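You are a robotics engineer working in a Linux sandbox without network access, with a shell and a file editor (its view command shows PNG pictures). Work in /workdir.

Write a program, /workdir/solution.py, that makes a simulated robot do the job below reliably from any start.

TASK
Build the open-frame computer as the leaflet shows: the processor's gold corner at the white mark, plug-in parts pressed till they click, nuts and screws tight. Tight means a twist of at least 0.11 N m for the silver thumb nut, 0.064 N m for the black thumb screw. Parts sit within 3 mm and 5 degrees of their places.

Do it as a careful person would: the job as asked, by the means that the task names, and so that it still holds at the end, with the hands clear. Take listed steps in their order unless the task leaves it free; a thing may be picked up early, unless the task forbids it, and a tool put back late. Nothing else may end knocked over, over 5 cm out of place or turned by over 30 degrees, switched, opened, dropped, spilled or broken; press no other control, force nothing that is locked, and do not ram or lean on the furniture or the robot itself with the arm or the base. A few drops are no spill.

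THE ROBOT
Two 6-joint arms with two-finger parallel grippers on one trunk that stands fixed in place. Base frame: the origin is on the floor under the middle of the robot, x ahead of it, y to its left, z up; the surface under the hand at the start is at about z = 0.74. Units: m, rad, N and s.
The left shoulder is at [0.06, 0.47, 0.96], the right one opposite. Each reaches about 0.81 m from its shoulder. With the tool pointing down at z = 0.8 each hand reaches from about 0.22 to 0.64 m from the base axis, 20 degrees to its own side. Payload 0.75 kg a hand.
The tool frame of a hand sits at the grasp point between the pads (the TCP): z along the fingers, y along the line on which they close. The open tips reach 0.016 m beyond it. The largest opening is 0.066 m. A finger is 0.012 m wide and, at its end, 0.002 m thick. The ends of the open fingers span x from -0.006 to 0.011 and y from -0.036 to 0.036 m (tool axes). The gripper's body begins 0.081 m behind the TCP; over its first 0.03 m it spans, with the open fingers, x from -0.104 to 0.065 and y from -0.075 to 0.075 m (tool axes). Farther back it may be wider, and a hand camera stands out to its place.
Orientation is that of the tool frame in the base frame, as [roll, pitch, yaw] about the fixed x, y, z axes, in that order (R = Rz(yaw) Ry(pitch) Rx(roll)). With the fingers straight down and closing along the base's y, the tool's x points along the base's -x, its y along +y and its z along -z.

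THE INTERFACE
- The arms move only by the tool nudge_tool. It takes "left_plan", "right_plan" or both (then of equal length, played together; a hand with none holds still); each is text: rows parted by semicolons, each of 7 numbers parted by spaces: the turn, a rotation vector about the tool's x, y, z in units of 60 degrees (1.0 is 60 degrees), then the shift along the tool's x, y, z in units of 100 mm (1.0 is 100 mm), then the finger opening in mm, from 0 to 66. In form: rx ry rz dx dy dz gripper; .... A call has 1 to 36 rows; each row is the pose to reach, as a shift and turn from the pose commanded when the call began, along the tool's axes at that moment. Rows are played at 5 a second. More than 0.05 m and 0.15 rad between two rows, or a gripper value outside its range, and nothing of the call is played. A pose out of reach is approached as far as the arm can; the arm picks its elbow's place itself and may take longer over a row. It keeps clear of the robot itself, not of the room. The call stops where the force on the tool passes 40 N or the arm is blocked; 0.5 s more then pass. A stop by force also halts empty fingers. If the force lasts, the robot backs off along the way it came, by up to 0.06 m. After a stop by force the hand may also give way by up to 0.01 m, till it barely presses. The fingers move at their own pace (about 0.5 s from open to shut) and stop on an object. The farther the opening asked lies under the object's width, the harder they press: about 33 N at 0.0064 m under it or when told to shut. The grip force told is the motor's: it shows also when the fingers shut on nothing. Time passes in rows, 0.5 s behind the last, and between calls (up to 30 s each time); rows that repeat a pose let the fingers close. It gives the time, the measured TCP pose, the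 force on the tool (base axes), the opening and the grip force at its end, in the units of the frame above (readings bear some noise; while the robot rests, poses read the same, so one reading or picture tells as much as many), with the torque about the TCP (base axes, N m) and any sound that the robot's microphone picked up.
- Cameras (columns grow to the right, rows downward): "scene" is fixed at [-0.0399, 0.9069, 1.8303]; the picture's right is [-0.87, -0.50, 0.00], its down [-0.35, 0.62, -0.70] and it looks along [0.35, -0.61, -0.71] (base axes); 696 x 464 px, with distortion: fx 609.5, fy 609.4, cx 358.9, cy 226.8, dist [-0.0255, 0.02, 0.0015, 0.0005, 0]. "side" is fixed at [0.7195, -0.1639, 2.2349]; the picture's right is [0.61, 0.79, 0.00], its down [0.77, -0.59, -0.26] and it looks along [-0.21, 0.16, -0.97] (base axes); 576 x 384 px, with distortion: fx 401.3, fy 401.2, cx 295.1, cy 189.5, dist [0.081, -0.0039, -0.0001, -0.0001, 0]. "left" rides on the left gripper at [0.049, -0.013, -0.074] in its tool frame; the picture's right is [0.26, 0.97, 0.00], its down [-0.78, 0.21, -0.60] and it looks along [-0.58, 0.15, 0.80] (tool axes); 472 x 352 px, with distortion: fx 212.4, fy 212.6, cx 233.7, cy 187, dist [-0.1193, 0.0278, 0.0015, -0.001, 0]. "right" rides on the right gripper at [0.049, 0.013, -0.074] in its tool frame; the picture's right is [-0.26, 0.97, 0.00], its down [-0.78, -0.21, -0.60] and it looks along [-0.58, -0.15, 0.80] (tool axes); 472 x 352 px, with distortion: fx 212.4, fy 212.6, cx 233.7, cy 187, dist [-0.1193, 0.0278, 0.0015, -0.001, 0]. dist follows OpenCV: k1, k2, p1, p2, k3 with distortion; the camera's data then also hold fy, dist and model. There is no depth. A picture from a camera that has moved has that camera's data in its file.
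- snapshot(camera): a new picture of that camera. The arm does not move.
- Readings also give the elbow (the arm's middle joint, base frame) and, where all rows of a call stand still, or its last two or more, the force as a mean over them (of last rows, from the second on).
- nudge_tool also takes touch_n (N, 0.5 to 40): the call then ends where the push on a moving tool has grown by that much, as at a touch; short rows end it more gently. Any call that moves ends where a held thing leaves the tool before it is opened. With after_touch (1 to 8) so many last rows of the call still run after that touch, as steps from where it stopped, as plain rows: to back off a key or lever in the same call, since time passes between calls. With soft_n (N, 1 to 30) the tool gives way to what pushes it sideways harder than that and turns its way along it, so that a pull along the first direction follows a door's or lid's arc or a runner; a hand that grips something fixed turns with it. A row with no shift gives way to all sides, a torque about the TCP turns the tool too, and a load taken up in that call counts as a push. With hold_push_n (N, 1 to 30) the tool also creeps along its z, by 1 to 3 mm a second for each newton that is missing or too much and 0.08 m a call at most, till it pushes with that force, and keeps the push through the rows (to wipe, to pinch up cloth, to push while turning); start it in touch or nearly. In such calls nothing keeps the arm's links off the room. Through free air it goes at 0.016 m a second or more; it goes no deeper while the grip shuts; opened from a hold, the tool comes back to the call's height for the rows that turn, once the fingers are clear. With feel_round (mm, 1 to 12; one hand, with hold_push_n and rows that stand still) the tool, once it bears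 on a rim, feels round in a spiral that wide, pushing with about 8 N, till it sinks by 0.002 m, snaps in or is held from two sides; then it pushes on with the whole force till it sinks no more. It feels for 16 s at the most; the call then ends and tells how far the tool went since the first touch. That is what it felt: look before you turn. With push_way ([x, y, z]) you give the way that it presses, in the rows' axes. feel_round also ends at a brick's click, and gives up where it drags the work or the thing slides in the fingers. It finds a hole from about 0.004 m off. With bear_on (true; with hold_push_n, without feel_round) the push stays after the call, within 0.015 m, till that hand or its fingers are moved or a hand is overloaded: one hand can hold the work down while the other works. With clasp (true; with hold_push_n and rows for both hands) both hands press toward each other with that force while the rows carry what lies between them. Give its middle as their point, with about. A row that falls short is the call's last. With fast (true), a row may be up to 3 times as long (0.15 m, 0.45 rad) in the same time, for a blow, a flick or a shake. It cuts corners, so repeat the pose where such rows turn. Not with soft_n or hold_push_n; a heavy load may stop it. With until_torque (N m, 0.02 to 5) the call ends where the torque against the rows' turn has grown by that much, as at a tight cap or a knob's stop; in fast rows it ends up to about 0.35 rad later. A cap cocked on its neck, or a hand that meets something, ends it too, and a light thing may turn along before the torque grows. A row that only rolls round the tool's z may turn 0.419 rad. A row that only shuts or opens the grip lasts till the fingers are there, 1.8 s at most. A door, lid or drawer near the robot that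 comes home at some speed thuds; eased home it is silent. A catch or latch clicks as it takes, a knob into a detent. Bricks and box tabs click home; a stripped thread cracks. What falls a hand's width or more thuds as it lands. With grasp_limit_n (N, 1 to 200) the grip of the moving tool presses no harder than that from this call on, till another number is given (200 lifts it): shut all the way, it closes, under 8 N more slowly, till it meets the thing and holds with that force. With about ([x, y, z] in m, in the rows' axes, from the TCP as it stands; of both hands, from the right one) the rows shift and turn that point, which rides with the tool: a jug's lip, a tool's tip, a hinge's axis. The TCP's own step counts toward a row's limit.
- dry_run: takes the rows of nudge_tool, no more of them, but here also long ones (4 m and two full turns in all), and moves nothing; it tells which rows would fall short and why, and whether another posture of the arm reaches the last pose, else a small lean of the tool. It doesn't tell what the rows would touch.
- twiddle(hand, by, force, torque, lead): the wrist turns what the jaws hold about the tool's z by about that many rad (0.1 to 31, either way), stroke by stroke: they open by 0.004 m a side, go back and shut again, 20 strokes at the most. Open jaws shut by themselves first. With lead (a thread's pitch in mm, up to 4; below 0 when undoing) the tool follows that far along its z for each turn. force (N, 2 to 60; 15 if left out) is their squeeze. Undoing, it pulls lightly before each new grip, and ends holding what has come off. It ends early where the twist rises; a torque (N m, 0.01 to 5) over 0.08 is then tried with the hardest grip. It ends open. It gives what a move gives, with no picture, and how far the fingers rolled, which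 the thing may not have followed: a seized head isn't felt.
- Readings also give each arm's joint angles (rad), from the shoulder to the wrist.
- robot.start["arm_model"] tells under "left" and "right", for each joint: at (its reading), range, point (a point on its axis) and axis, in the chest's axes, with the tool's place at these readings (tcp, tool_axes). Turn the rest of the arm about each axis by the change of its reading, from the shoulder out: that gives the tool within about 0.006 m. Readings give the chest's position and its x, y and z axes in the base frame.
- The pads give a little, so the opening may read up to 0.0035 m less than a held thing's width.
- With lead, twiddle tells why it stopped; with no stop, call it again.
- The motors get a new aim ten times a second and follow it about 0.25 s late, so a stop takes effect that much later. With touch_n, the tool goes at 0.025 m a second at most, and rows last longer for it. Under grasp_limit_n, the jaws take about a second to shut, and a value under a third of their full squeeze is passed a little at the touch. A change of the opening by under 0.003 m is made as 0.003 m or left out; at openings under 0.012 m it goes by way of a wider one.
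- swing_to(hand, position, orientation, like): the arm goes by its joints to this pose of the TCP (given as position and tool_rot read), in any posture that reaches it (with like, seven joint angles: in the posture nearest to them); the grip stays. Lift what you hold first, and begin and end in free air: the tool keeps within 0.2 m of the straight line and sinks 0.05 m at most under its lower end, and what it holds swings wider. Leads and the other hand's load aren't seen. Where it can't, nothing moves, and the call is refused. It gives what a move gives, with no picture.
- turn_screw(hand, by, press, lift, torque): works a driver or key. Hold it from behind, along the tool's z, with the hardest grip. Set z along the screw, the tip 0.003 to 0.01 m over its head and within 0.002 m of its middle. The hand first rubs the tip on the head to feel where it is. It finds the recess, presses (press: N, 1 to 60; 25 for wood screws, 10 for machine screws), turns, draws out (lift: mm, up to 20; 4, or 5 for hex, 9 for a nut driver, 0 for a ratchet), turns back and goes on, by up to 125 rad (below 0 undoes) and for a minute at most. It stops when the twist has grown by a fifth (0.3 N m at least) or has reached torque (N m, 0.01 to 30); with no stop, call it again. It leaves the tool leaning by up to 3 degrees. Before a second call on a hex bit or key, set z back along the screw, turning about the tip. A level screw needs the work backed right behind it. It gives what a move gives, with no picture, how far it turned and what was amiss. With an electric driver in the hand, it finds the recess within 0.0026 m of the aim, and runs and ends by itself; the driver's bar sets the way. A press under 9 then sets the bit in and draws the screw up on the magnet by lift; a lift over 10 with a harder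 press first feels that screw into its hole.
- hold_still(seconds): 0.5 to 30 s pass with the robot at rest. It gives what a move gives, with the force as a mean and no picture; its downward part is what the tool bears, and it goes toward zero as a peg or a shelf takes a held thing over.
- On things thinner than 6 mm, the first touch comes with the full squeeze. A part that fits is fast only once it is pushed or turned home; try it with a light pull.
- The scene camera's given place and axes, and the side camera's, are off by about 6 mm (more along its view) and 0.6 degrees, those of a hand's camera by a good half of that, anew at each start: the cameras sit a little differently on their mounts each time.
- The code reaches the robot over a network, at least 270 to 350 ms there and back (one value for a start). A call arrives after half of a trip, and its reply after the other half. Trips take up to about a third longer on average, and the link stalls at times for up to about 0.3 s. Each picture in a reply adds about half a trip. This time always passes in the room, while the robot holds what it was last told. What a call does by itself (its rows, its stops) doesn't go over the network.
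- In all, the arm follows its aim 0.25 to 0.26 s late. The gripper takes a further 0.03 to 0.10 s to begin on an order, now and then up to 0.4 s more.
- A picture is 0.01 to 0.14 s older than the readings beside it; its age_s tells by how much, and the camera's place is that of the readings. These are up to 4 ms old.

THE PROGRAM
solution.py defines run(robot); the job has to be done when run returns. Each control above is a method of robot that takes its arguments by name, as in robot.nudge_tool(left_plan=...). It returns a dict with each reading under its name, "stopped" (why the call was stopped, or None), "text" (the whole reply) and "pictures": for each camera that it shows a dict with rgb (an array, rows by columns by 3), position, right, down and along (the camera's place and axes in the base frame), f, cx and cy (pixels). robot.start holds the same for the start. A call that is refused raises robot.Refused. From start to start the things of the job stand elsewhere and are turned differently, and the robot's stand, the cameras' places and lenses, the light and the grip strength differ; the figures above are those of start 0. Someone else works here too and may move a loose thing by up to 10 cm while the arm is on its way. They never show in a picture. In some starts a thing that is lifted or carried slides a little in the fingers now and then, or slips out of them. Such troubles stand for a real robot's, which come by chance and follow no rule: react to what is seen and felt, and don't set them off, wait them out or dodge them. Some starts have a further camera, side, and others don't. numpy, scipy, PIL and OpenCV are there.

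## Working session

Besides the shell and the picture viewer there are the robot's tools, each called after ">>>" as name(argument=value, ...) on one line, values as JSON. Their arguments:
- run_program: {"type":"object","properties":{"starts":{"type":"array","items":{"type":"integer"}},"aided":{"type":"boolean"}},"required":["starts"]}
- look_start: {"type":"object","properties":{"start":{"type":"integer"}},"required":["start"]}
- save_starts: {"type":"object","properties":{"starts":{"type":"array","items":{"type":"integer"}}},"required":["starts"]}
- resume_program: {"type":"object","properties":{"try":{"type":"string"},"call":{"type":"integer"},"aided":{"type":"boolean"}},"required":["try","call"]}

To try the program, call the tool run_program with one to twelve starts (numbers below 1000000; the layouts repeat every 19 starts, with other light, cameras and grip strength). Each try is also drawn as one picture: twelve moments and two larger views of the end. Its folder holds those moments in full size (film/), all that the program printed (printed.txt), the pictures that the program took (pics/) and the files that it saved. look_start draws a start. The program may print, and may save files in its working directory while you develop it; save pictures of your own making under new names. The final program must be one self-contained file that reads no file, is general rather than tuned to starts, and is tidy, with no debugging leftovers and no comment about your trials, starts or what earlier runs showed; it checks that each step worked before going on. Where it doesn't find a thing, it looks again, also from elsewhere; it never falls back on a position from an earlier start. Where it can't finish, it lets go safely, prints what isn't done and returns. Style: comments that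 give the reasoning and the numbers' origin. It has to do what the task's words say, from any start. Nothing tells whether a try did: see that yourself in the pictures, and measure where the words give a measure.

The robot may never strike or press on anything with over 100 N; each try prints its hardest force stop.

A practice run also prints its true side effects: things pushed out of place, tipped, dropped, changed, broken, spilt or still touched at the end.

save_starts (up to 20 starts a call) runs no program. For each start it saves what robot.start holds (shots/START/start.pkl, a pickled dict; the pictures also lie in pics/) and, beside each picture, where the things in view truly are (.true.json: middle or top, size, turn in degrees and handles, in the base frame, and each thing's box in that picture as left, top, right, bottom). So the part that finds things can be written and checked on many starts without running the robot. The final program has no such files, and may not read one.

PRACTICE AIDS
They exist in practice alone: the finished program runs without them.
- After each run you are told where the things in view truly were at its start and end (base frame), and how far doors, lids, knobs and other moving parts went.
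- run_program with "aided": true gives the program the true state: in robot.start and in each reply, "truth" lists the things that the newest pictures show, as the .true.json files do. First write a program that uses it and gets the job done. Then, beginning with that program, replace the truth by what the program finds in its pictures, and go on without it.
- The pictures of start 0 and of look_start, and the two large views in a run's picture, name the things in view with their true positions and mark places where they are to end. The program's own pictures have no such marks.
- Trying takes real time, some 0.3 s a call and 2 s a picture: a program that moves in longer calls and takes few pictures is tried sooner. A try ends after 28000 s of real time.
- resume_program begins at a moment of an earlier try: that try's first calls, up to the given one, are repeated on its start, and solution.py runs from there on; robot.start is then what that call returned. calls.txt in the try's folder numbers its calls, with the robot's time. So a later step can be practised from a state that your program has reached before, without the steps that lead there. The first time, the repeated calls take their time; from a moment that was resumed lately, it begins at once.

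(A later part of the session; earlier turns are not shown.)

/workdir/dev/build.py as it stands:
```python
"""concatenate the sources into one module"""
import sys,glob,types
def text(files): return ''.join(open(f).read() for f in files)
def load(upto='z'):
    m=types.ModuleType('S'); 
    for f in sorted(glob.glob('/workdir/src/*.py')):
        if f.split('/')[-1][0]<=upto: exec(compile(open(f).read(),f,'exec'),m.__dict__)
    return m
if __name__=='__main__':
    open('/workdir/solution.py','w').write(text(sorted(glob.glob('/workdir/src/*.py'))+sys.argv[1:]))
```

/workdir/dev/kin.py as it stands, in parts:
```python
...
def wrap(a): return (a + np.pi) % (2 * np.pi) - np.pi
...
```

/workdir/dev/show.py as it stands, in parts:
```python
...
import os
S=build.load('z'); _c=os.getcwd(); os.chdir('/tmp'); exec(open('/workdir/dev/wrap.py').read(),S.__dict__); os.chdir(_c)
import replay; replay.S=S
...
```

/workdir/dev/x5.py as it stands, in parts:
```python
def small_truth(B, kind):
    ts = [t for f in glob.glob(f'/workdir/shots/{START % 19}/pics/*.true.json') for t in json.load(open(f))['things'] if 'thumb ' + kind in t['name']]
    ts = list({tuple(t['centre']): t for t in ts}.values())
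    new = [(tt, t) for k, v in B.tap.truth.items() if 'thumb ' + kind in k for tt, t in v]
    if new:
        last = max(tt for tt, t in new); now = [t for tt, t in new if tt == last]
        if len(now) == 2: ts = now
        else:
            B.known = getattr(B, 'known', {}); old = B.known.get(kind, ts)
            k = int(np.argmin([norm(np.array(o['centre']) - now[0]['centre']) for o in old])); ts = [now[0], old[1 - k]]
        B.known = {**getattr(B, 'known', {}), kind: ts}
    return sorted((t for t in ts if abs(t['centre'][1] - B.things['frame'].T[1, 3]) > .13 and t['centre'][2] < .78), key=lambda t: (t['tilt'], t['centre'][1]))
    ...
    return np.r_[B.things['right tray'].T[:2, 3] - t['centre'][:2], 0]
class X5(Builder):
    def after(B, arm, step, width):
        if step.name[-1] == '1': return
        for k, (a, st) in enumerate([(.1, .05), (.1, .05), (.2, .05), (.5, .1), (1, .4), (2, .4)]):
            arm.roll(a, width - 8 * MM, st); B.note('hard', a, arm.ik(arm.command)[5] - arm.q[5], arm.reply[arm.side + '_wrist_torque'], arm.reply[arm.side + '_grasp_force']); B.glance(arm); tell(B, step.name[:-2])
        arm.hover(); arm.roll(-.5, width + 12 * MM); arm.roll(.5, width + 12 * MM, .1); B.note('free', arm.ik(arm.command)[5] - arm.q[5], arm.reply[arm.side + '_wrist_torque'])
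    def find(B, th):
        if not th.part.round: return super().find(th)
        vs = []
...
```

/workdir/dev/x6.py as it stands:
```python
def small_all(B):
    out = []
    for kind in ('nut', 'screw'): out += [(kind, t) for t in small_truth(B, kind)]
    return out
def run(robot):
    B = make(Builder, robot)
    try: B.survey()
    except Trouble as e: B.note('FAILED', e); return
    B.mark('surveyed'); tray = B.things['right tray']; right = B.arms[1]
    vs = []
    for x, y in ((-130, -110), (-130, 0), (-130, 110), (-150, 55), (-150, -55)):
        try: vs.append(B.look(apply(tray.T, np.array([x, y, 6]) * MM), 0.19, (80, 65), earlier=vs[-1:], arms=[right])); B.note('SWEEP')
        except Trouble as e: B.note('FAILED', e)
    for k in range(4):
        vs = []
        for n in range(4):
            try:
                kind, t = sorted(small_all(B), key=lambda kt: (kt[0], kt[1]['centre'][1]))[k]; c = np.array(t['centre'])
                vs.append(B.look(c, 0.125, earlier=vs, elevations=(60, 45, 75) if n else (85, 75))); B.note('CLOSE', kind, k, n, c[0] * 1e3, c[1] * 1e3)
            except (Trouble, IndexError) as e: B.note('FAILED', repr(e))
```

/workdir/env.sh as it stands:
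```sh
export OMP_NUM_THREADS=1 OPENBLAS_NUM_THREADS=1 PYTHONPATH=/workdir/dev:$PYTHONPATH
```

>>> run_program(starts=[38,39,40,41,42,43,44,45,46,47,49,50], aided=true)

```text
start 38: the program crashed; ended at 99 s after 28 calls; force stops 0; side effects: none; picture: runs/019_start38/film.png
truly, at the start (base frame, m): processor middle [0.284, 0.387, 0.756], turned -90.0 degrees; red socket frame middle [0.362, -0.255, 0.757], turned -90.0 degrees; cooler fan middle [0.409, 0.383, 0.792], turned -90.0 degrees; silver thumb nut middle [0.289, -0.178, 0.749], turned -22.0 degrees; silver thumb nut middle [0.303, -0.228, 0.753], turned 112.0 degrees; gold heat shield middle [0.344, 0.387, 0.752], turned -90.0 degrees; memory module middle [0.349, 0.292, 0.765], turned -90.0 degrees; memory module middle [0.35, 0.244, 0.765], turned -90.0 degrees; tower cooler middle [0.71, 0.345, 0.776], turned 101.0 degrees; sound card middle [0.439, -0.328, 0.8], turned -90.0 degrees; graphics card middle [0.606, -0.264, 0.762], turned -96.0 degrees; black thumb screw middle [0.263, -0.358, 0.753], turned 54.0 degrees; black thumb screw middle [0.312, -0.406, 0.753], turned 115.0 degrees; purple system disk middle [0.499, 0.258, 0.796], turned -90.0 degrees; open computer frame middle [0.407, 0.01, 0.801], turned -90.0 degrees; card holder middle [0.412, -0.3, 0.761], turned -90.0 degrees
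truly, at the end (base frame, m): processor middle [0.284, 0.387, 0.756], turned -90.0 degrees; red socket frame middle [0.362, -0.255, 0.757], turned -90.0 degrees; cooler fan middle [0.409, 0.383, 0.792], turned -90.0 degrees; silver thumb nut middle [0.289, -0.178, 0.749], turned -22.0 degrees; silver thumb nut middle [0.303, -0.228, 0.753], turned 112.0 degrees; gold heat shield middle [0.344, 0.387, 0.752], turned -90.0 degrees; memory module middle [0.349, 0.292, 0.765], turned -90.0 degrees; memory module middle [0.35, 0.244, 0.765], turned -90.0 degrees; tower cooler middle [0.71, 0.345, 0.776], turned 101.0 degrees; sound card middle [0.439, -0.328, 0.8], turned -90.0 degrees; graphics card middle [0.606, -0.264, 0.762], turned -96.0 degrees; black thumb screw middle [0.263, -0.358, 0.753], turned 54.0 degrees; black thumb screw middle [0.312, -0.406, 0.753], turned 115.0 degrees; purple system disk middle [0.499, 0.258, 0.796], turned -90.0 degrees; card holder middle [0.412, -0.3, 0.761], turned -90.0 degrees; green lead middle [0.644, 0.52, 0.743]
Traceback (most recent call last):
  File "solution.py", line 2190, in run
    kind, t = sorted(small_all(B), key=lambda kt: (kt[0], kt[1]['centre'][1]))[k]; c = np.array(t['centre'])
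                     ~~~~~~~~~^^^
  File "solution.py", line 2175, in small_all
    for kind in ('nut', 'screw'): out += [(kind, t) for t in small_truth(B, kind)]
                                                             ^^^^^^^^^^^
NameError: name 'small_truth' is not defined

start 39: the program crashed; ended at 106 s after 28 calls; force stops 0; side effects: none; picture: runs/019_start39/film.png
truly, at the start (base frame, m): processor middle [0.3, 0.277, 0.756], turned -88.0 degrees; red socket frame middle [0.372, -0.366, 0.757], turned -95.0 degrees; cooler fan middle [0.425, 0.277, 0.792], turned -88.0 degrees; silver thumb nut middle [0.32, -0.307, 0.753], turned 43.0 degrees; silver thumb nut middle [0.273, -0.358, 0.753], turned -89.0 degrees; gold heat shield middle [0.36, 0.279, 0.752], turned -88.0 degrees; memory module middle [0.368, 0.184, 0.765], turned -88.0 degrees; memory module middle [0.37, 0.137, 0.765], turned -88.0 degrees; tower cooler middle [0.601, 0.292, 0.776], turned 79.0 degrees; sound card middle [0.443, -0.445, 0.8], turned -95.0 degrees; graphics card middle [0.508, -0.294, 0.778], turned 173.0 degrees; black thumb screw middle [0.301, -0.435, 0.759], turned -95.0 degrees; black thumb screw middle [0.27, -0.479, 0.753], turned 62.0 degrees; purple system disk middle [0.52, 0.155, 0.796], turned -88.0 degrees; card holder middle [0.418, -0.415, 0.761], turned -95.0 degrees; open computer frame middle [0.407, -0.09, 0.801], turned -90.0 degrees
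truly, at the end (base frame, m): processor middle [0.3, 0.277, 0.756], turned -88.0 degrees; red socket frame middle [0.372, -0.366, 0.757], turned -95.0 degrees; cooler fan middle [0.425, 0.277, 0.792], turned -88.0 degrees; silver thumb nut middle [0.32, -0.307, 0.753], turned 43.0 degrees; silver thumb nut middle [0.273, -0.358, 0.753], turned -89.0 degrees; gold heat shield middle [0.36, 0.279, 0.752], turned -88.0 degrees; memory module middle [0.368, 0.184, 0.765], turned -88.0 degrees; memory module middle [0.37, 0.137, 0.765], turned -88.0 degrees; tower cooler middle [0.601, 0.292, 0.776], turned 79.0 degrees; sound card middle [0.443, -0.445, 0.8], turned -95.0 degrees; graphics card middle [0.508, -0.294, 0.778], turned 173.0 degrees; black thumb screw middle [0.301, -0.435, 0.759], turned -95.0 degrees; black thumb screw middle [0.27, -0.479, 0.753], turned 62.0 degrees; purple system disk middle [0.52, 0.155, 0.796], turned -88.0 degrees; card holder middle [0.418, -0.415, 0.761], turned -95.0 degrees; green jack plug middle [0.517, 0.398, 0.747], turned -101.0 degrees
Traceback (most recent call last):
  File "solution.py", line 2190, in run
    kind, t = sorted(small_all(B), key=lambda kt: (kt[0], kt[1]['centre'][1]))[k]; c = np.array(t['centre'])
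                     ~~~~~~~~~^^^
  File "solution.py", line 2175, in small_all
    for kind in ('nut', 'screw'): out += [(kind, t) for t in small_truth(B, kind)]
                                                             ^^^^^^^^^^^
NameError: name 'small_truth' is not defined

start 40: the program crashed; ended at 149 s after 35 calls; force stops 0; side effects: none; picture: runs/019_start40/film.png
truly, at the start (base frame, m): processor middle [0.297, 0.325, 0.756], turned -90.0 degrees; red socket frame middle [0.362, -0.305, 0.757], turned -90.0 degrees; cooler fan middle [0.593, 0.296, 0.786], turned -94.0 degrees; silver thumb nut middle [0.286, -0.243, 0.753], turned -34.0 degrees; silver thumb nut middle [0.292, -0.315, 0.753], turned -90.0 degrees; gold heat shield middle [0.357, 0.325, 0.752], turned -90.0 degrees; memory module middle [0.362, 0.23, 0.765], turned -90.0 degrees; memory module middle [0.362, 0.182, 0.765], turned -90.0 degrees; tower cooler middle [0.512, 0.32, 0.807], turned -90.0 degrees; sound card middle [0.439, -0.378, 0.8], turned -90.0 degrees; graphics card middle [0.57, -0.351, 0.764], turned 171.0 degrees; black thumb screw middle [0.271, -0.373, 0.753], turned -146.0 degrees; black thumb screw middle [0.255, -0.415, 0.747], turned -68.0 degrees; purple system disk middle [0.512, 0.195, 0.796], turned -90.0 degrees; open computer frame middle [0.407, -0.04, 0.801], turned -90.0 degrees; memory holder middle [0.412, 0.27, 0.754], turned -90.0 degrees
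truly, at the end (base frame, m): processor middle [0.297, 0.325, 0.756], turned -90.0 degrees; red socket frame middle [0.362, -0.305, 0.757], turned -90.0 degrees; cooler fan middle [0.593, 0.296, 0.786], turned -94.0 degrees; silver thumb nut middle [0.286, -0.243, 0.753], turned -34.0 degrees; silver thumb nut middle [0.292, -0.315, 0.753], turned -90.0 degrees; gold heat shield middle [0.357, 0.325, 0.752], turned -90.0 degrees; memory module middle [0.362, 0.23, 0.765], turned -90.0 degrees; memory module middle [0.362, 0.182, 0.765], turned -90.0 degrees; tower cooler middle [0.512, 0.32, 0.807], turned -90.0 degrees; sound card middle [0.439, -0.378, 0.8], turned -90.0 degrees; graphics card middle [0.57, -0.351, 0.764], turned 171.0 degrees; black thumb screw middle [0.271, -0.373, 0.753], turned -146.0 degrees; black thumb screw middle [0.255, -0.415, 0.747], turned -68.0 degrees; purple system disk middle [0.512, 0.195, 0.796], turned -90.0 degrees; card holder middle [0.412, -0.35, 0.761], turned -90.0 degrees; green jack plug middle [0.517, 0.448, 0.747], turned -101.0 degrees
Traceback (most recent call last):
  File "solution.py", line 2190, in run
    kind, t = sorted(small_all(B), key=lambda kt: (kt[0], kt[1]['centre'][1]))[k]; c = np.array(t['centre'])
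                     ~~~~~~~~~^^^
  File "solution.py", line 2175, in small_all
    for kind in ('nut', 'screw'): out += [(kind, t) for t in small_truth(B, kind)]
                                                             ^^^^^^^^^^^
NameError: name 'small_truth' is not defined

start 41: the program crashed; ended at 104 s after 28 calls; force stops 0; side effects: none; picture: runs/019_start41/film.png
truly, at the start (base frame, m): processor middle [0.297, 0.425, 0.756], turned -90.0 degrees; red socket frame middle [0.362, -0.205, 0.757], turned -90.0 degrees; cooler fan middle [0.422, 0.42, 0.792], turned -90.0 degrees; silver thumb nut middle [0.271, -0.159, 0.753], turned -69.0 degrees; silver thumb nut middle [0.299, -0.207, 0.753], turned 61.0 degrees; gold heat shield middle [0.357, 0.425, 0.752], turned -90.0 degrees; memory module middle [0.362, 0.33, 0.765], turned -90.0 degrees; memory module middle [0.362, 0.282, 0.765], turned -90.0 degrees; tower cooler middle [0.563, 0.471, 0.778], turned -27.0 degrees; sound card middle [0.439, -0.278, 0.8], turned -90.0 degrees; graphics card middle [0.592, -0.281, 0.763], turned 112.0 degrees; black thumb screw middle [0.31, -0.247, 0.753], turned -43.0 degrees; black thumb screw middle [0.297, -0.332, 0.759], turned -90.0 degrees; purple system disk middle [0.512, 0.295, 0.796], turned -90.0 degrees; open computer frame middle [0.407, 0.06, 0.801], turned -90.0 degrees; memory holder middle [0.412, 0.37, 0.754], turned -90.0 degrees
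truly, at the end (base frame, m): processor middle [0.297, 0.425, 0.756], turned -90.0 degrees; red socket frame middle [0.362, -0.205, 0.757], turned -90.0 degrees; cooler fan middle [0.422, 0.42, 0.792], turned -90.0 degrees; silver thumb nut middle [0.271, -0.159, 0.753], turned -69.0 degrees; silver thumb nut middle [0.299, -0.207, 0.753], turned 61.0 degrees; gold heat shield middle [0.357, 0.425, 0.752], turned -90.0 degrees; memory module middle [0.362, 0.33, 0.765], turned -90.0 degrees; memory module middle [0.362, 0.282, 0.765], turned -90.0 degrees; tower cooler middle [0.563, 0.471, 0.778], turned -27.0 degrees; sound card middle [0.439, -0.278, 0.8], turned -90.0 degrees; graphics card middle [0.592, -0.281, 0.763], turned 112.0 degrees; black thumb screw middle [0.31, -0.247, 0.753], turned -43.0 degrees; black thumb screw middle [0.297, -0.332, 0.759], turned -90.0 degrees; purple system disk middle [0.512, 0.295, 0.796], turned -90.0 degrees; card holder middle [0.412, -0.25, 0.761], turned -90.0 degrees; green jack plug middle [0.517, 0.548, 0.747], turned -101.0 degrees
Traceback (most recent call last):
  File "solution.py", line 2190, in run
    kind, t = sorted(small_all(B), key=lambda kt: (kt[0], kt[1]['centre'][1]))[k]; c = np.array(t['centre'])
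                     ~~~~~~~~~^^^
  File "solution.py", line 2175, in small_all
    for kind in ('nut', 'screw'): out += [(kind, t) for t in small_truth(B, kind)]
                                                             ^^^^^^^^^^^
NameError: name 'small_truth' is not defined

start 42: the program crashed; ended at 107 s after 30 calls; force stops 0; side effects: none; picture: runs/019_start42/film.png
truly, at the start (base frame, m): processor middle [0.297, 0.375, 0.756], turned -90.0 degrees; red socket frame middle [0.362, -0.255, 0.757], turned -90.0 degrees; cooler fan middle [0.422, 0.37, 0.792], turned -90.0 degrees; silver thumb nut middle [0.267, -0.209, 0.753], turned -107.0 degrees; silver thumb nut middle [0.253, -0.286, 0.748], turned -5.0 degrees; gold heat shield middle [0.357, 0.375, 0.752], turned -90.0 degrees; memory module middle [0.362, 0.28, 0.765], turned -90.0 degrees; memory module middle [0.362, 0.232, 0.765], turned -90.0 degrees; tower cooler middle [0.554, 0.398, 0.781], turned -105.0 degrees; sound card middle [0.439, -0.328, 0.8], turned -90.0 degrees; graphics card middle [0.594, -0.293, 0.763], turned -134.0 degrees; black thumb screw middle [0.222, -0.322, 0.747], turned 136.0 degrees; black thumb screw middle [0.248, -0.4, 0.747], turned 149.0 degrees; purple system disk middle [0.512, 0.245, 0.796], turned -90.0 degrees; open computer frame middle [0.407, 0.01, 0.801], turned -90.0 degrees; memory holder middle [0.412, 0.32, 0.754], turned -90.0 degrees
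truly, at the end (base frame, m): processor middle [0.297, 0.375, 0.756], turned -90.0 degrees; red socket frame middle [0.362, -0.255, 0.757], turned -90.0 degrees; cooler fan middle [0.422, 0.37, 0.792], turned -90.0 degrees; silver thumb nut middle [0.267, -0.209, 0.753], turned -107.0 degrees; silver thumb nut middle [0.253, -0.286, 0.748], turned -5.0 degrees; gold heat shield middle [0.357, 0.375, 0.752], turned -90.0 degrees; memory module middle [0.362, 0.28, 0.765], turned -90.0 degrees; memory module middle [0.362, 0.232, 0.765], turned -90.0 degrees; tower cooler middle [0.554, 0.398, 0.781], turned -105.0 degrees; sound card middle [0.439, -0.328, 0.8], turned -90.0 degrees; graphics card middle [0.594, -0.293, 0.763], turned -134.0 degrees; black thumb screw middle [0.222, -0.322, 0.747], turned 136.0 degrees; black thumb screw middle [0.248, -0.4, 0.747], turned 149.0 degrees; purple system disk middle [0.512, 0.245, 0.796], turned -90.0 degrees; card holder middle [0.412, -0.3, 0.761], turned -90.0 degrees; memory holder middle [0.412, 0.32, 0.754], turned -90.0 degrees
Traceback (most recent call last):
  File "solution.py", line 2190, in run
    kind, t = sorted(small_all(B), key=lambda kt: (kt[0], kt[1]['centre'][1]))[k]; c = np.array(t['centre'])
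                     ~~~~~~~~~^^^
  File "solution.py", line 2175, in small_all
    for kind in ('nut', 'screw'): out += [(kind, t) for t in small_truth(B, kind)]
                                                             ^^^^^^^^^^^
NameError: name 'small_truth' is not defined

start 43: the program crashed; ended at 108 s after 30 calls; force stops 0; side effects: none; picture: runs/019_start43/film.png
truly, at the start (base frame, m): processor middle [0.275, 0.284, 0.756], turned -93.0 degrees; red socket frame middle [0.376, -0.359, 0.757], turned -87.0 degrees; cooler fan middle [0.4, 0.273, 0.792], turned -93.0 degrees; silver thumb nut middle [0.281, -0.28, 0.749], turned 4.0 degrees; silver thumb nut middle [0.307, -0.372, 0.753], turned -87.0 degrees; gold heat shield middle [0.335, 0.281, 0.752], turned -93.0 degrees; memory module middle [0.336, 0.186, 0.765], turned -93.0 degrees; memory module middle [0.334, 0.138, 0.765], turned -93.0 degrees; tower cooler middle [0.539, 0.321, 0.781], turned 146.0 degrees; sound card middle [0.457, -0.428, 0.8], turned -87.0 degrees; graphics card middle [0.657, -0.459, 0.758], turned -74.0 degrees; black thumb screw middle [0.253, -0.434, 0.747], turned -90.0 degrees; black thumb screw middle [0.285, -0.479, 0.753], turned -13.0 degrees; purple system disk middle [0.484, 0.144, 0.796], turned -93.0 degrees; open computer frame middle [0.407, -0.09, 0.801], turned -90.0 degrees; card holder middle [0.428, -0.402, 0.761], turned -87.0 degrees
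truly, at the end (base frame, m): processor middle [0.275, 0.284, 0.756], turned -93.0 degrees; red socket frame middle [0.376, -0.359, 0.757], turned -87.0 degrees; cooler fan middle [0.4, 0.273, 0.792], turned -93.0 degrees; silver thumb nut middle [0.281, -0.28, 0.749], turned 4.0 degrees; silver thumb nut middle [0.307, -0.372, 0.753], turned -87.0 degrees; gold heat shield middle [0.335, 0.281, 0.752], turned -93.0 degrees; memory module middle [0.336, 0.186, 0.765], turned -93.0 degrees; memory module middle [0.334, 0.138, 0.765], turned -93.0 degrees; tower cooler middle [0.539, 0.321, 0.781], turned 146.0 degrees; sound card middle [0.457, -0.428, 0.8], turned -87.0 degrees; graphics card middle [0.657, -0.459, 0.758], turned -74.0 degrees; black thumb screw middle [0.253, -0.434, 0.747], turned -90.0 degrees; black thumb screw middle [0.285, -0.479, 0.753], turned -13.0 degrees; purple system disk middle [0.484, 0.144, 0.796], turned -93.0 degrees; card holder middle [0.428, -0.402, 0.761], turned -87.0 degrees; green jack plug middle [0.517, 0.398, 0.747], turned -101.0 degrees
Traceback (most recent call last):
  File "solution.py", line 2190, in run
    kind, t = sorted(small_all(B), key=lambda kt: (kt[0], kt[1]['centre'][1]))[k]; c = np.array(t['centre'])
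                     ~~~~~~~~~^^^
  File "solution.py", line 2175, in small_all
    for kind in ('nut', 'screw'): out += [(kind, t) for t in small_truth(B, kind)]
                                                             ^^^^^^^^^^^
NameError: name 'small_truth' is not defined

start 44: the program crashed; ended at 119 s after 32 calls; force stops 0; side effects: none; picture: runs/019_start44/film.png
truly, at the start (base frame, m): processor middle [0.297, 0.375, 0.756], turned -90.0 degrees; red socket frame middle [0.362, -0.255, 0.757], turned -90.0 degrees; cooler fan middle [0.602, 0.378, 0.786], turned -129.0 degrees; silver thumb nut middle [0.27, -0.186, 0.753], turned 32.0 degrees; silver thumb nut middle [0.311, -0.266, 0.753], turned -96.0 degrees; gold heat shield middle [0.357, 0.375, 0.752], turned -90.0 degrees; memory module middle [0.362, 0.28, 0.765], turned -90.0 degrees; memory module middle [0.362, 0.232, 0.765], turned -90.0 degrees; tower cooler middle [0.512, 0.37, 0.807], turned -90.0 degrees; sound card middle [0.439, -0.328, 0.8], turned -90.0 degrees; graphics card middle [0.558, -0.295, 0.765], turned 168.0 degrees; black thumb screw middle [0.305, -0.298, 0.753], turned 13.0 degrees; black thumb screw middle [0.273, -0.342, 0.753], turned 166.0 degrees; purple system disk middle [0.512, 0.245, 0.796], turned -90.0 degrees; open computer frame middle [0.407, 0.01, 0.801], turned -90.0 degrees; card holder middle [0.412, -0.3, 0.761], turned -90.0 degrees
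truly, at the end (base frame, m): processor middle [0.297, 0.375, 0.756], turned -90.0 degrees; red socket frame middle [0.362, -0.255, 0.757], turned -90.0 degrees; cooler fan middle [0.602, 0.378, 0.786], turned -129.0 degrees; silver thumb nut middle [0.27, -0.186, 0.753], turned 32.0 degrees; silver thumb nut middle [0.311, -0.266, 0.753], turned -96.0 degrees; gold heat shield middle [0.357, 0.375, 0.752], turned -90.0 degrees; memory module middle [0.362, 0.28, 0.765], turned -90.0 degrees; memory module middle [0.362, 0.232, 0.765], turned -90.0 degrees; tower cooler middle [0.512, 0.37, 0.807], turned -90.0 degrees; sound card middle [0.439, -0.328, 0.8], turned -90.0 degrees; graphics card middle [0.558, -0.295, 0.765], turned 168.0 degrees; black thumb screw middle [0.305, -0.298, 0.753], turned 13.0 degrees; black thumb screw middle [0.273, -0.342, 0.753], turned 166.0 degrees; purple system disk middle [0.512, 0.245, 0.796], turned -90.0 degrees; card holder middle [0.412, -0.3, 0.761], turned -90.0 degrees; memory holder middle [0.412, 0.32, 0.754], turned -90.0 degrees
Traceback (most recent call last):
  File "solution.py", line 2190, in run
    kind, t = sorted(small_all(B), key=lambda kt: (kt[0], kt[1]['centre'][1]))[k]; c = np.array(t['centre'])
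                     ~~~~~~~~~^^^
  File "solution.py", line 2175, in small_all
    for kind in ('nut', 'screw'): out += [(kind, t) for t in small_truth(B, kind)]
                                                             ^^^^^^^^^^^
NameError: name 'small_truth' is not defined

start 45: the program crashed; ended at 109 s after 30 calls; force stops 0; side effects: none; picture: runs/019_start45/film.png
truly, at the start (base frame, m): processor middle [0.279, 0.37, 0.756], turned -86.0 degrees; red socket frame middle [0.362, -0.255, 0.757], turned -90.0 degrees; cooler fan middle [0.404, 0.373, 0.792], turned -86.0 degrees; silver thumb nut middle [0.292, -0.215, 0.753], turned -90.0 degrees; silver thumb nut middle [0.251, -0.272, 0.749], turned -92.0 degrees; gold heat shield middle [0.339, 0.374, 0.752], turned -86.0 degrees; memory module middle [0.35, 0.279, 0.765], turned -86.0 degrees; memory module middle [0.353, 0.231, 0.765], turned -86.0 degrees; tower cooler middle [0.58, 0.405, 0.78], turned -147.0 degrees; sound card middle [0.44, -0.328, 0.8], turned -90.0 degrees; graphics card middle [0.563, -0.226, 0.789], turned 43.0 degrees; black thumb screw middle [0.27, -0.312, 0.753], turned 58.0 degrees; black thumb screw middle [0.264, -0.398, 0.753], turned 3.0 degrees; purple system disk middle [0.502, 0.254, 0.796], turned -86.0 degrees; open computer frame middle [0.407, 0.01, 0.801], turned -90.0 degrees; memory holder middle [0.397, 0.322, 0.754], turned -86.0 degrees
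truly, at the end (base frame, m): processor middle [0.279, 0.37, 0.756], turned -86.0 degrees; red socket frame middle [0.362, -0.255, 0.757], turned -90.0 degrees; cooler fan middle [0.404, 0.373, 0.792], turned -86.0 degrees; silver thumb nut middle [0.292, -0.215, 0.753], turned -90.0 degrees; silver thumb nut middle [0.251, -0.272, 0.749], turned -92.0 degrees; gold heat shield middle [0.339, 0.374, 0.752], turned -86.0 degrees; memory module middle [0.35, 0.279, 0.765], turned -86.0 degrees; memory module middle [0.353, 0.231, 0.765], turned -86.0 degrees; tower cooler middle [0.58, 0.405, 0.78], turned -147.0 degrees; sound card middle [0.44, -0.328, 0.8], turned -90.0 degrees; graphics card middle [0.563, -0.226, 0.789], turned 43.0 degrees; black thumb screw middle [0.27, -0.312, 0.753], turned 58.0 degrees; black thumb screw middle [0.264, -0.398, 0.753], turned 3.0 degrees; purple system disk middle [0.502, 0.254, 0.796], turned -86.0 degrees; card holder middle [0.412, -0.3, 0.761], turned -90.0 degrees; green jack plug middle [0.517, 0.498, 0.747], turned -101.0 degrees
Traceback (most recent call last):
  File "solution.py", line 2190, in run
    kind, t = sorted(small_all(B), key=lambda kt: (kt[0], kt[1]['centre'][1]))[k]; c = np.array(t['centre'])
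                     ~~~~~~~~~^^^
  File "solution.py", line 2175, in small_all
    for kind in ('nut', 'screw'): out += [(kind, t) for t in small_truth(B, kind)]
                                                             ^^^^^^^^^^^
NameError: name 'small_truth' is not defined

start 46: the program crashed; ended at 131 s after 34 calls; force stops 0; side effects: none; picture: runs/019_start46/film.png
truly, at the start (base frame, m): processor middle [0.297, 0.375, 0.756], turned -90.0 degrees; red socket frame middle [0.362, -0.255, 0.757], turned -90.0 degrees; cooler fan middle [0.597, 0.358, 0.786], turned 72.0 degrees; silver thumb nut middle [0.25, -0.241, 0.749], turned -92.0 degrees; silver thumb nut middle [0.278, -0.295, 0.753], turned -95.0 degrees; gold heat shield middle [0.357, 0.375, 0.752], turned -90.0 degrees; memory module middle [0.362, 0.28, 0.765], turned -90.0 degrees; memory module middle [0.362, 0.232, 0.765], turned -90.0 degrees; tower cooler middle [0.512, 0.37, 0.807], turned -90.0 degrees; sound card middle [0.439, -0.328, 0.8], turned -90.0 degrees; graphics card middle [0.594, -0.317, 0.762], turned -72.0 degrees; black thumb screw middle [0.26, -0.341, 0.753], turned 43.0 degrees; black thumb screw middle [0.262, -0.408, 0.753], turned -50.0 degrees; purple system disk middle [0.512, 0.245, 0.796], turned -90.0 degrees; open computer frame middle [0.407, 0.01, 0.801], turned -90.0 degrees; card holder middle [0.412, -0.3, 0.761], turned -90.0 degrees
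truly, at the end (base frame, m): processor middle [0.297, 0.375, 0.756], turned -90.0 degrees; red socket frame middle [0.362, -0.255, 0.757], turned -90.0 degrees; cooler fan middle [0.597, 0.358, 0.786], turned 72.0 degrees; silver thumb nut middle [0.25, -0.241, 0.749], turned -92.0 degrees; silver thumb nut middle [0.278, -0.295, 0.753], turned -95.0 degrees; gold heat shield middle [0.357, 0.375, 0.752], turned -90.0 degrees; memory module middle [0.362, 0.28, 0.765], turned -90.0 degrees; memory module middle [0.362, 0.232, 0.765], turned -90.0 degrees; tower cooler middle [0.512, 0.37, 0.807], turned -90.0 degrees; sound card middle [0.439, -0.328, 0.8], turned -90.0 degrees; graphics card middle [0.594, -0.317, 0.762], turned -72.0 degrees; black thumb screw middle [0.26, -0.341, 0.753], turned 43.0 degrees; black thumb screw middle [0.262, -0.408, 0.753], turned -50.0 degrees; purple system disk middle [0.512, 0.245, 0.796], turned -90.0 degrees; card holder middle [0.412, -0.3, 0.761], turned -90.0 degrees; green jack plug middle [0.517, 0.498, 0.747], turned -101.0 degrees
Traceback (most recent call last):
  File "solution.py", line 2190, in run
    kind, t = sorted(small_all(B), key=lambda kt: (kt[0], kt[1]['centre'][1]))[k]; c = np.array(t['centre'])
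                     ~~~~~~~~~^^^
  File "solution.py", line 2175, in small_all
    for kind in ('nut', 'screw'): out += [(kind, t) for t in small_truth(B, kind)]
                                                             ^^^^^^^^^^^
NameError: name 'small_truth' is not defined

start 47: the program crashed; ended at 97 s after 28 calls; force stops 0; side effects: none; picture: runs/019_start47/film.png
truly, at the start (base frame, m): processor middle [0.295, 0.385, 0.756], turned -91.0 degrees; red socket frame middle [0.362, -0.255, 0.757], turned -90.0 degrees; cooler fan middle [0.42, 0.377, 0.792], turned -91.0 degrees; silver thumb nut middle [0.243, -0.197, 0.749], turned -87.0 degrees; silver thumb nut middle [0.294, -0.281, 0.753], turned 134.0 degrees; gold heat shield middle [0.355, 0.384, 0.752], turned -91.0 degrees; memory module middle [0.358, 0.289, 0.765], turned -91.0 degrees; memory module middle [0.357, 0.241, 0.765], turned -91.0 degrees; tower cooler middle [0.6, 0.349, 0.78], turned -24.0 degrees; sound card middle [0.439, -0.328, 0.8], turned -90.0 degrees; graphics card middle [0.572, -0.27, 0.764], turned 19.0 degrees; black thumb screw middle [0.269, -0.331, 0.753], turned 61.0 degrees; black thumb screw middle [0.328, -0.4, 0.753], turned 13.0 degrees; purple system disk middle [0.508, 0.251, 0.796], turned -91.0 degrees; open computer frame middle [0.407, 0.01, 0.801], turned -90.0 degrees; memory holder middle [0.409, 0.328, 0.754], turned -91.0 degrees
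truly, at the end (base frame, m): processor middle [0.295, 0.385, 0.756], turned -91.0 degrees; red socket frame middle [0.362, -0.255, 0.757], turned -90.0 degrees; cooler fan middle [0.42, 0.377, 0.792], turned -91.0 degrees; silver thumb nut middle [0.243, -0.197, 0.749], turned -87.0 degrees; silver thumb nut middle [0.294, -0.281, 0.753], turned 134.0 degrees; gold heat shield middle [0.355, 0.384, 0.752], turned -91.0 degrees; memory module middle [0.358, 0.289, 0.765], turned -91.0 degrees; memory module middle [0.357, 0.241, 0.765], turned -91.0 degrees; tower cooler middle [0.6, 0.349, 0.78], turned -24.0 degrees; sound card middle [0.439, -0.328, 0.8], turned -90.0 degrees; graphics card middle [0.572, -0.27, 0.764], turned 19.0 degrees; black thumb screw middle [0.269, -0.331, 0.753], turned 61.0 degrees; black thumb screw middle [0.328, -0.4, 0.753], turned 13.0 degrees; purple system disk middle [0.508, 0.251, 0.796], turned -91.0 degrees; card holder middle [0.412, -0.3, 0.761], turned -90.0 degrees; green jack plug middle [0.517, 0.498, 0.747], turned -101.0 degrees
Traceback (most recent call last):
  File "solution.py", line 2190, in run
    kind, t = sorted(small_all(B), key=lambda kt: (kt[0], kt[1]['centre'][1]))[k]; c = np.array(t['centre'])
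                     ~~~~~~~~~^^^
  File "solution.py", line 2175, in small_all
    for kind in ('nut', 'screw'): out += [(kind, t) for t in small_truth(B, kind)]
                                                             ^^^^^^^^^^^
NameError: name 'small_truth' is not defined

start 49: the program crashed; ended at 85 s after 26 calls; force stops 0; side effects: none; picture: runs/019_start49/film.png
truly, at the start (base frame, m): processor middle [0.279, 0.394, 0.756], turned -94.0 degrees; red socket frame middle [0.362, -0.255, 0.757], turned -90.0 degrees; cooler fan middle [0.404, 0.38, 0.792], turned -94.0 degrees; silver thumb nut middle [0.272, -0.24, 0.753], turned 107.0 degrees; silver thumb nut middle [0.305, -0.277, 0.753], turned 140.0 degrees; gold heat shield middle [0.339, 0.39, 0.752], turned -94.0 degrees; memory module middle [0.338, 0.294, 0.765], turned -94.0 degrees; memory module middle [0.334, 0.247, 0.765], turned -94.0 degrees; tower cooler middle [0.584, 0.36, 0.778], turned -129.0 degrees; sound card middle [0.439, -0.328, 0.8], turned -90.0 degrees; graphics card middle [0.517, -0.299, 0.8], turned -90.0 degrees; black thumb screw middle [0.233, -0.319, 0.747], turned 24.0 degrees; black thumb screw middle [0.26, -0.387, 0.753], turned 69.0 degrees; purple system disk middle [0.485, 0.249, 0.796], turned -94.0 degrees; open computer frame middle [0.407, 0.01, 0.801], turned -90.0 degrees; card holder middle [0.412, -0.3, 0.761], turned -90.0 degrees
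truly, at the end (base frame, m): processor middle [0.279, 0.394, 0.756], turned -94.0 degrees; red socket frame middle [0.362, -0.255, 0.757], turned -90.0 degrees; cooler fan middle [0.404, 0.38, 0.792], turned -94.0 degrees; silver thumb nut middle [0.272, -0.24, 0.753], turned 107.0 degrees; silver thumb nut middle [0.305, -0.277, 0.753], turned 140.0 degrees; gold heat shield middle [0.339, 0.39, 0.752], turned -94.0 degrees; memory module middle [0.338, 0.294, 0.765], turned -94.0 degrees; memory module middle [0.334, 0.247, 0.765], turned -94.0 degrees; tower cooler middle [0.584, 0.36, 0.778], turned -129.0 degrees; sound card middle [0.439, -0.328, 0.8], turned -90.0 degrees; graphics card middle [0.517, -0.299, 0.8], turned -90.0 degrees; black thumb screw middle [0.233, -0.319, 0.747], turned 24.0 degrees; black thumb screw middle [0.26, -0.387, 0.753], turned 69.0 degrees; purple system disk middle [0.485, 0.249, 0.796], turned -94.0 degrees; card holder middle [0.412, -0.3, 0.761], turned -90.0 degrees; green jack plug middle [0.517, 0.498, 0.747], turned -101.0 degrees
Traceback (most recent call last):
  File "solution.py", line 2190, in run
    kind, t = sorted(small_all(B), key=lambda kt: (kt[0], kt[1]['centre'][1]))[k]; c = np.array(t['centre'])
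                     ~~~~~~~~~^^^
  File "solution.py", line 2175, in small_all
    for kind in ('nut', 'screw'): out += [(kind, t) for t in small_truth(B, kind)]
                                                             ^^^^^^^^^^^
NameError: name 'small_truth' is not defined

start 50: the program crashed; ended at 112 s after 30 calls; force stops 0; side effects: none; picture: runs/019_start50/film.png
truly, at the start (base frame, m): processor middle [0.29, 0.376, 0.756], turned -87.0 degrees; red socket frame middle [0.362, -0.255, 0.757], turned -90.0 degrees; cooler fan middle [0.415, 0.376, 0.792], turned -87.0 degrees; silver thumb nut middle [0.304, -0.227, 0.753], turned -179.0 degrees; silver thumb nut middle [0.274, -0.273, 0.753], turned 25.0 degrees; gold heat shield middle [0.35, 0.378, 0.752], turned -87.0 degrees; memory module middle [0.36, 0.284, 0.765], turned -87.0 degrees; memory module middle [0.362, 0.236, 0.765], turned -87.0 degrees; tower cooler middle [0.579, 0.386, 0.78], turned -156.0 degrees; sound card middle [0.439, -0.328, 0.8], turned -90.0 degrees; graphics card middle [0.56, -0.239, 0.786], turned 27.0 degrees; black thumb screw middle [0.297, -0.33, 0.759], turned -90.0 degrees; black thumb screw middle [0.271, -0.359, 0.753], turned 60.0 degrees; purple system disk middle [0.511, 0.256, 0.796], turned -87.0 degrees; open computer frame middle [0.407, 0.01, 0.801], turned -90.0 degrees; card holder middle [0.412, -0.3, 0.761], turned -90.0 degrees
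truly, at the end (base frame, m): processor middle [0.29, 0.376, 0.756], turned -87.0 degrees; red socket frame middle [0.362, -0.255, 0.757], turned -90.0 degrees; cooler fan middle [0.415, 0.376, 0.792], turned -87.0 degrees; silver thumb nut middle [0.304, -0.227, 0.753], turned -179.0 degrees; silver thumb nut middle [0.274, -0.273, 0.753], turned 25.0 degrees; gold heat shield middle [0.35, 0.378, 0.752], turned -87.0 degrees; memory module middle [0.36, 0.284, 0.765], turned -87.0 degrees; memory module middle [0.362, 0.236, 0.765], turned -87.0 degrees; tower cooler middle [0.579, 0.386, 0.78], turned -156.0 degrees; sound card middle [0.439, -0.328, 0.8], turned -90.0 degrees; graphics card middle [0.56, -0.239, 0.786], turned 27.0 degrees; black thumb screw middle [0.297, -0.33, 0.759], turned -90.0 degrees; black thumb screw middle [0.271, -0.359, 0.753], turned 60.0 degrees; purple system disk middle [0.511, 0.256, 0.796], turned -87.0 degrees; card holder middle [0.412, -0.3, 0.761], turned -90.0 degrees; green jack plug middle [0.517, 0.498, 0.747], turned -101.0 degrees
Traceback (most recent call last):
  File "solution.py", line 2190, in run
    kind, t = sorted(small_all(B), key=lambda kt: (kt[0], kt[1]['centre'][1]))[k]; c = np.array(t['centre'])
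                     ~~~~~~~~~^^^
  File "solution.py", line 2175, in small_all
    for kind in ('nut', 'screw'): out += [(kind, t) for t in small_truth(B, kind)]
                                                             ^^^^^^^^^^^
NameError: name 'small_truth' is not defined
```

```bash
cd /workdir; . ./env.sh; python3 - <<'E'
s=open('dev/x5.py').read(); a=s.index('def small_truth'); b=s.index('class X5')
open('dev/wrap.py','a').write(s[a:b]); open('dev/x5.py','w').write(s[b:])
s=open('dev/build.py').read()
s+='''    import ast,builtins
    src=open('/workdir/solution.py').read(); tree=ast.parse(src); known=set(dir(builtins)); attrs=set()
    for n in ast.walk(tree):
        if isinstance(n,(ast.FunctionDef,ast.ClassDef)): known.add(n.name); attrs.add(n.name)
        elif isinstance(n,ast.Name) and not isinstance(n.ctx,ast.Load): known.add(n.id); attrs.add(n.id)
        elif isinstance(n,ast.arg): known.add(n.arg)
        elif isinstance(n,ast.alias): known.add((n.asname or n.name).split('.')[0])
        elif isinstance(n,ast.ExceptHandler) and n.name: known.add(n.name)
        elif isinstance(n,ast.Attribute) and not isinstance(n.ctx,ast.Load): attrs.add(n.attr)
    for n in ast.walk(tree):
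        if isinstance(n,ast.Name) and n.id not in known: print('UNDEFINED',n.id,n.lineno)
        if isinstance(n,ast.Attribute) and isinstance(n.value,ast.Name) and n.value.id in('self','arm','thing') and n.attr not in attrs: print('NO ATTR',n.attr,n.lineno)
    print(src.count('\\n'),'lines')
'''
open('dev/build.py','w').write(s)
E
python3 dev/build.py dev/wrap.py dev/x6.py; grep -h "seek\|FAILED" runs/019_*/log.txt | cut -c1-110 | awk '{print $3,$4,$5,$6,$7,$8,$9}' | tr '\n' ';' | cut -c1-2500; rm -rf runs/019_*
```

```text
NO ATTR reshape 588
2212 lines
seek graphics card 0 0.753 0.355 0;seek graphics card 1 0.662 0.3 1;seek cooler 0 0.601 0.304 0 [0.708;seek cooler 1 0.56 0.364 1 [0.707;seek graphics card 0 0.518 0.365 0;seek graphics card 1 0.611 0.463 1;seek cooler 0 0.543 0.167 0 [0.607;seek cooler 1 0.545 0.166 1 [0.604;seek graphics card 0 0.631 0.379 0;seek graphics card 1 0.604 0.362 1;seek fan 0 0.514 0.507 0 [0.603;seek fan 1 0.505 0.503 1 [0.604;seek fan 2 0.588 0.584 2 [0.605;seek fan 3 0.576 0.517 3 [0.603;seek graphics card 0 0.647 0.351 0;seek graphics card 1 0.637 0.217 1;seek cooler 0 0.546 0.379 0 [0.562;seek cooler 1 0.527 0.328 1 [0.56;seek graphics card 0 0.668 0.346 0;seek graphics card 1 0.619 0.357 1;seek cooler 0 0.441 0.231 0 [0.559;seek cooler 1 0.462 0.199 1 [0.558;seek graphics card 0 0.56 0.37 0;seek graphics card 1 0.572 0.256 1;seek cooler 0 0.627 0.151 0 [0.543;seek cooler 1 0.613 0.169 1 [0.542;seek graphics card 0 0.627 0.375 0;seek graphics card 1 0.588 0.405 1;seek fan 0 0.554 0.265 0 [0.608;seek fan 1 0.674 0.624 1 [0.61;seek fan 2 0.559 0.556 2 [0.612;seek fan 3 0.553 0.552 3 [0.611;seek graphics card 0 0.386 0.132 0;seek graphics card 1 0.477 0.205 1;seek cooler 0 0.406 0.236 0 [0.576;seek cooler 1 0.46 0.188 1 [0.575;seek graphics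 card 0 0.759 0.317 0;seek graphics card 1 0.705 0.37 1;seek fan 0 0.512 0.491 0 [0.591;seek fan 1 0.439 0.386 1 [0.586;seek fan 2 0.574 0.53 2 [0.596;seek fan 3 0.588 0.529 3 [0.594;seek graphics card 0 0.613 0.347 0;seek graphics card 1 0.604 0.334 1;seek cooler 0 0.425 0.233 0 [0.599;seek cooler 1 0.429 0.163 1 [0.598;seek cooler 0 0.369 0.193 0 [0.575;seek cooler 1 0.459 0.15 1 [0.576;seek graphics card 0 0.461 0.29 0;seek graphics card 1 0.501 0.299 1;seek cooler 0 0.406 0.19 0 [0.578;seek cooler 1 0.451 0.268 1 [0.579;
```

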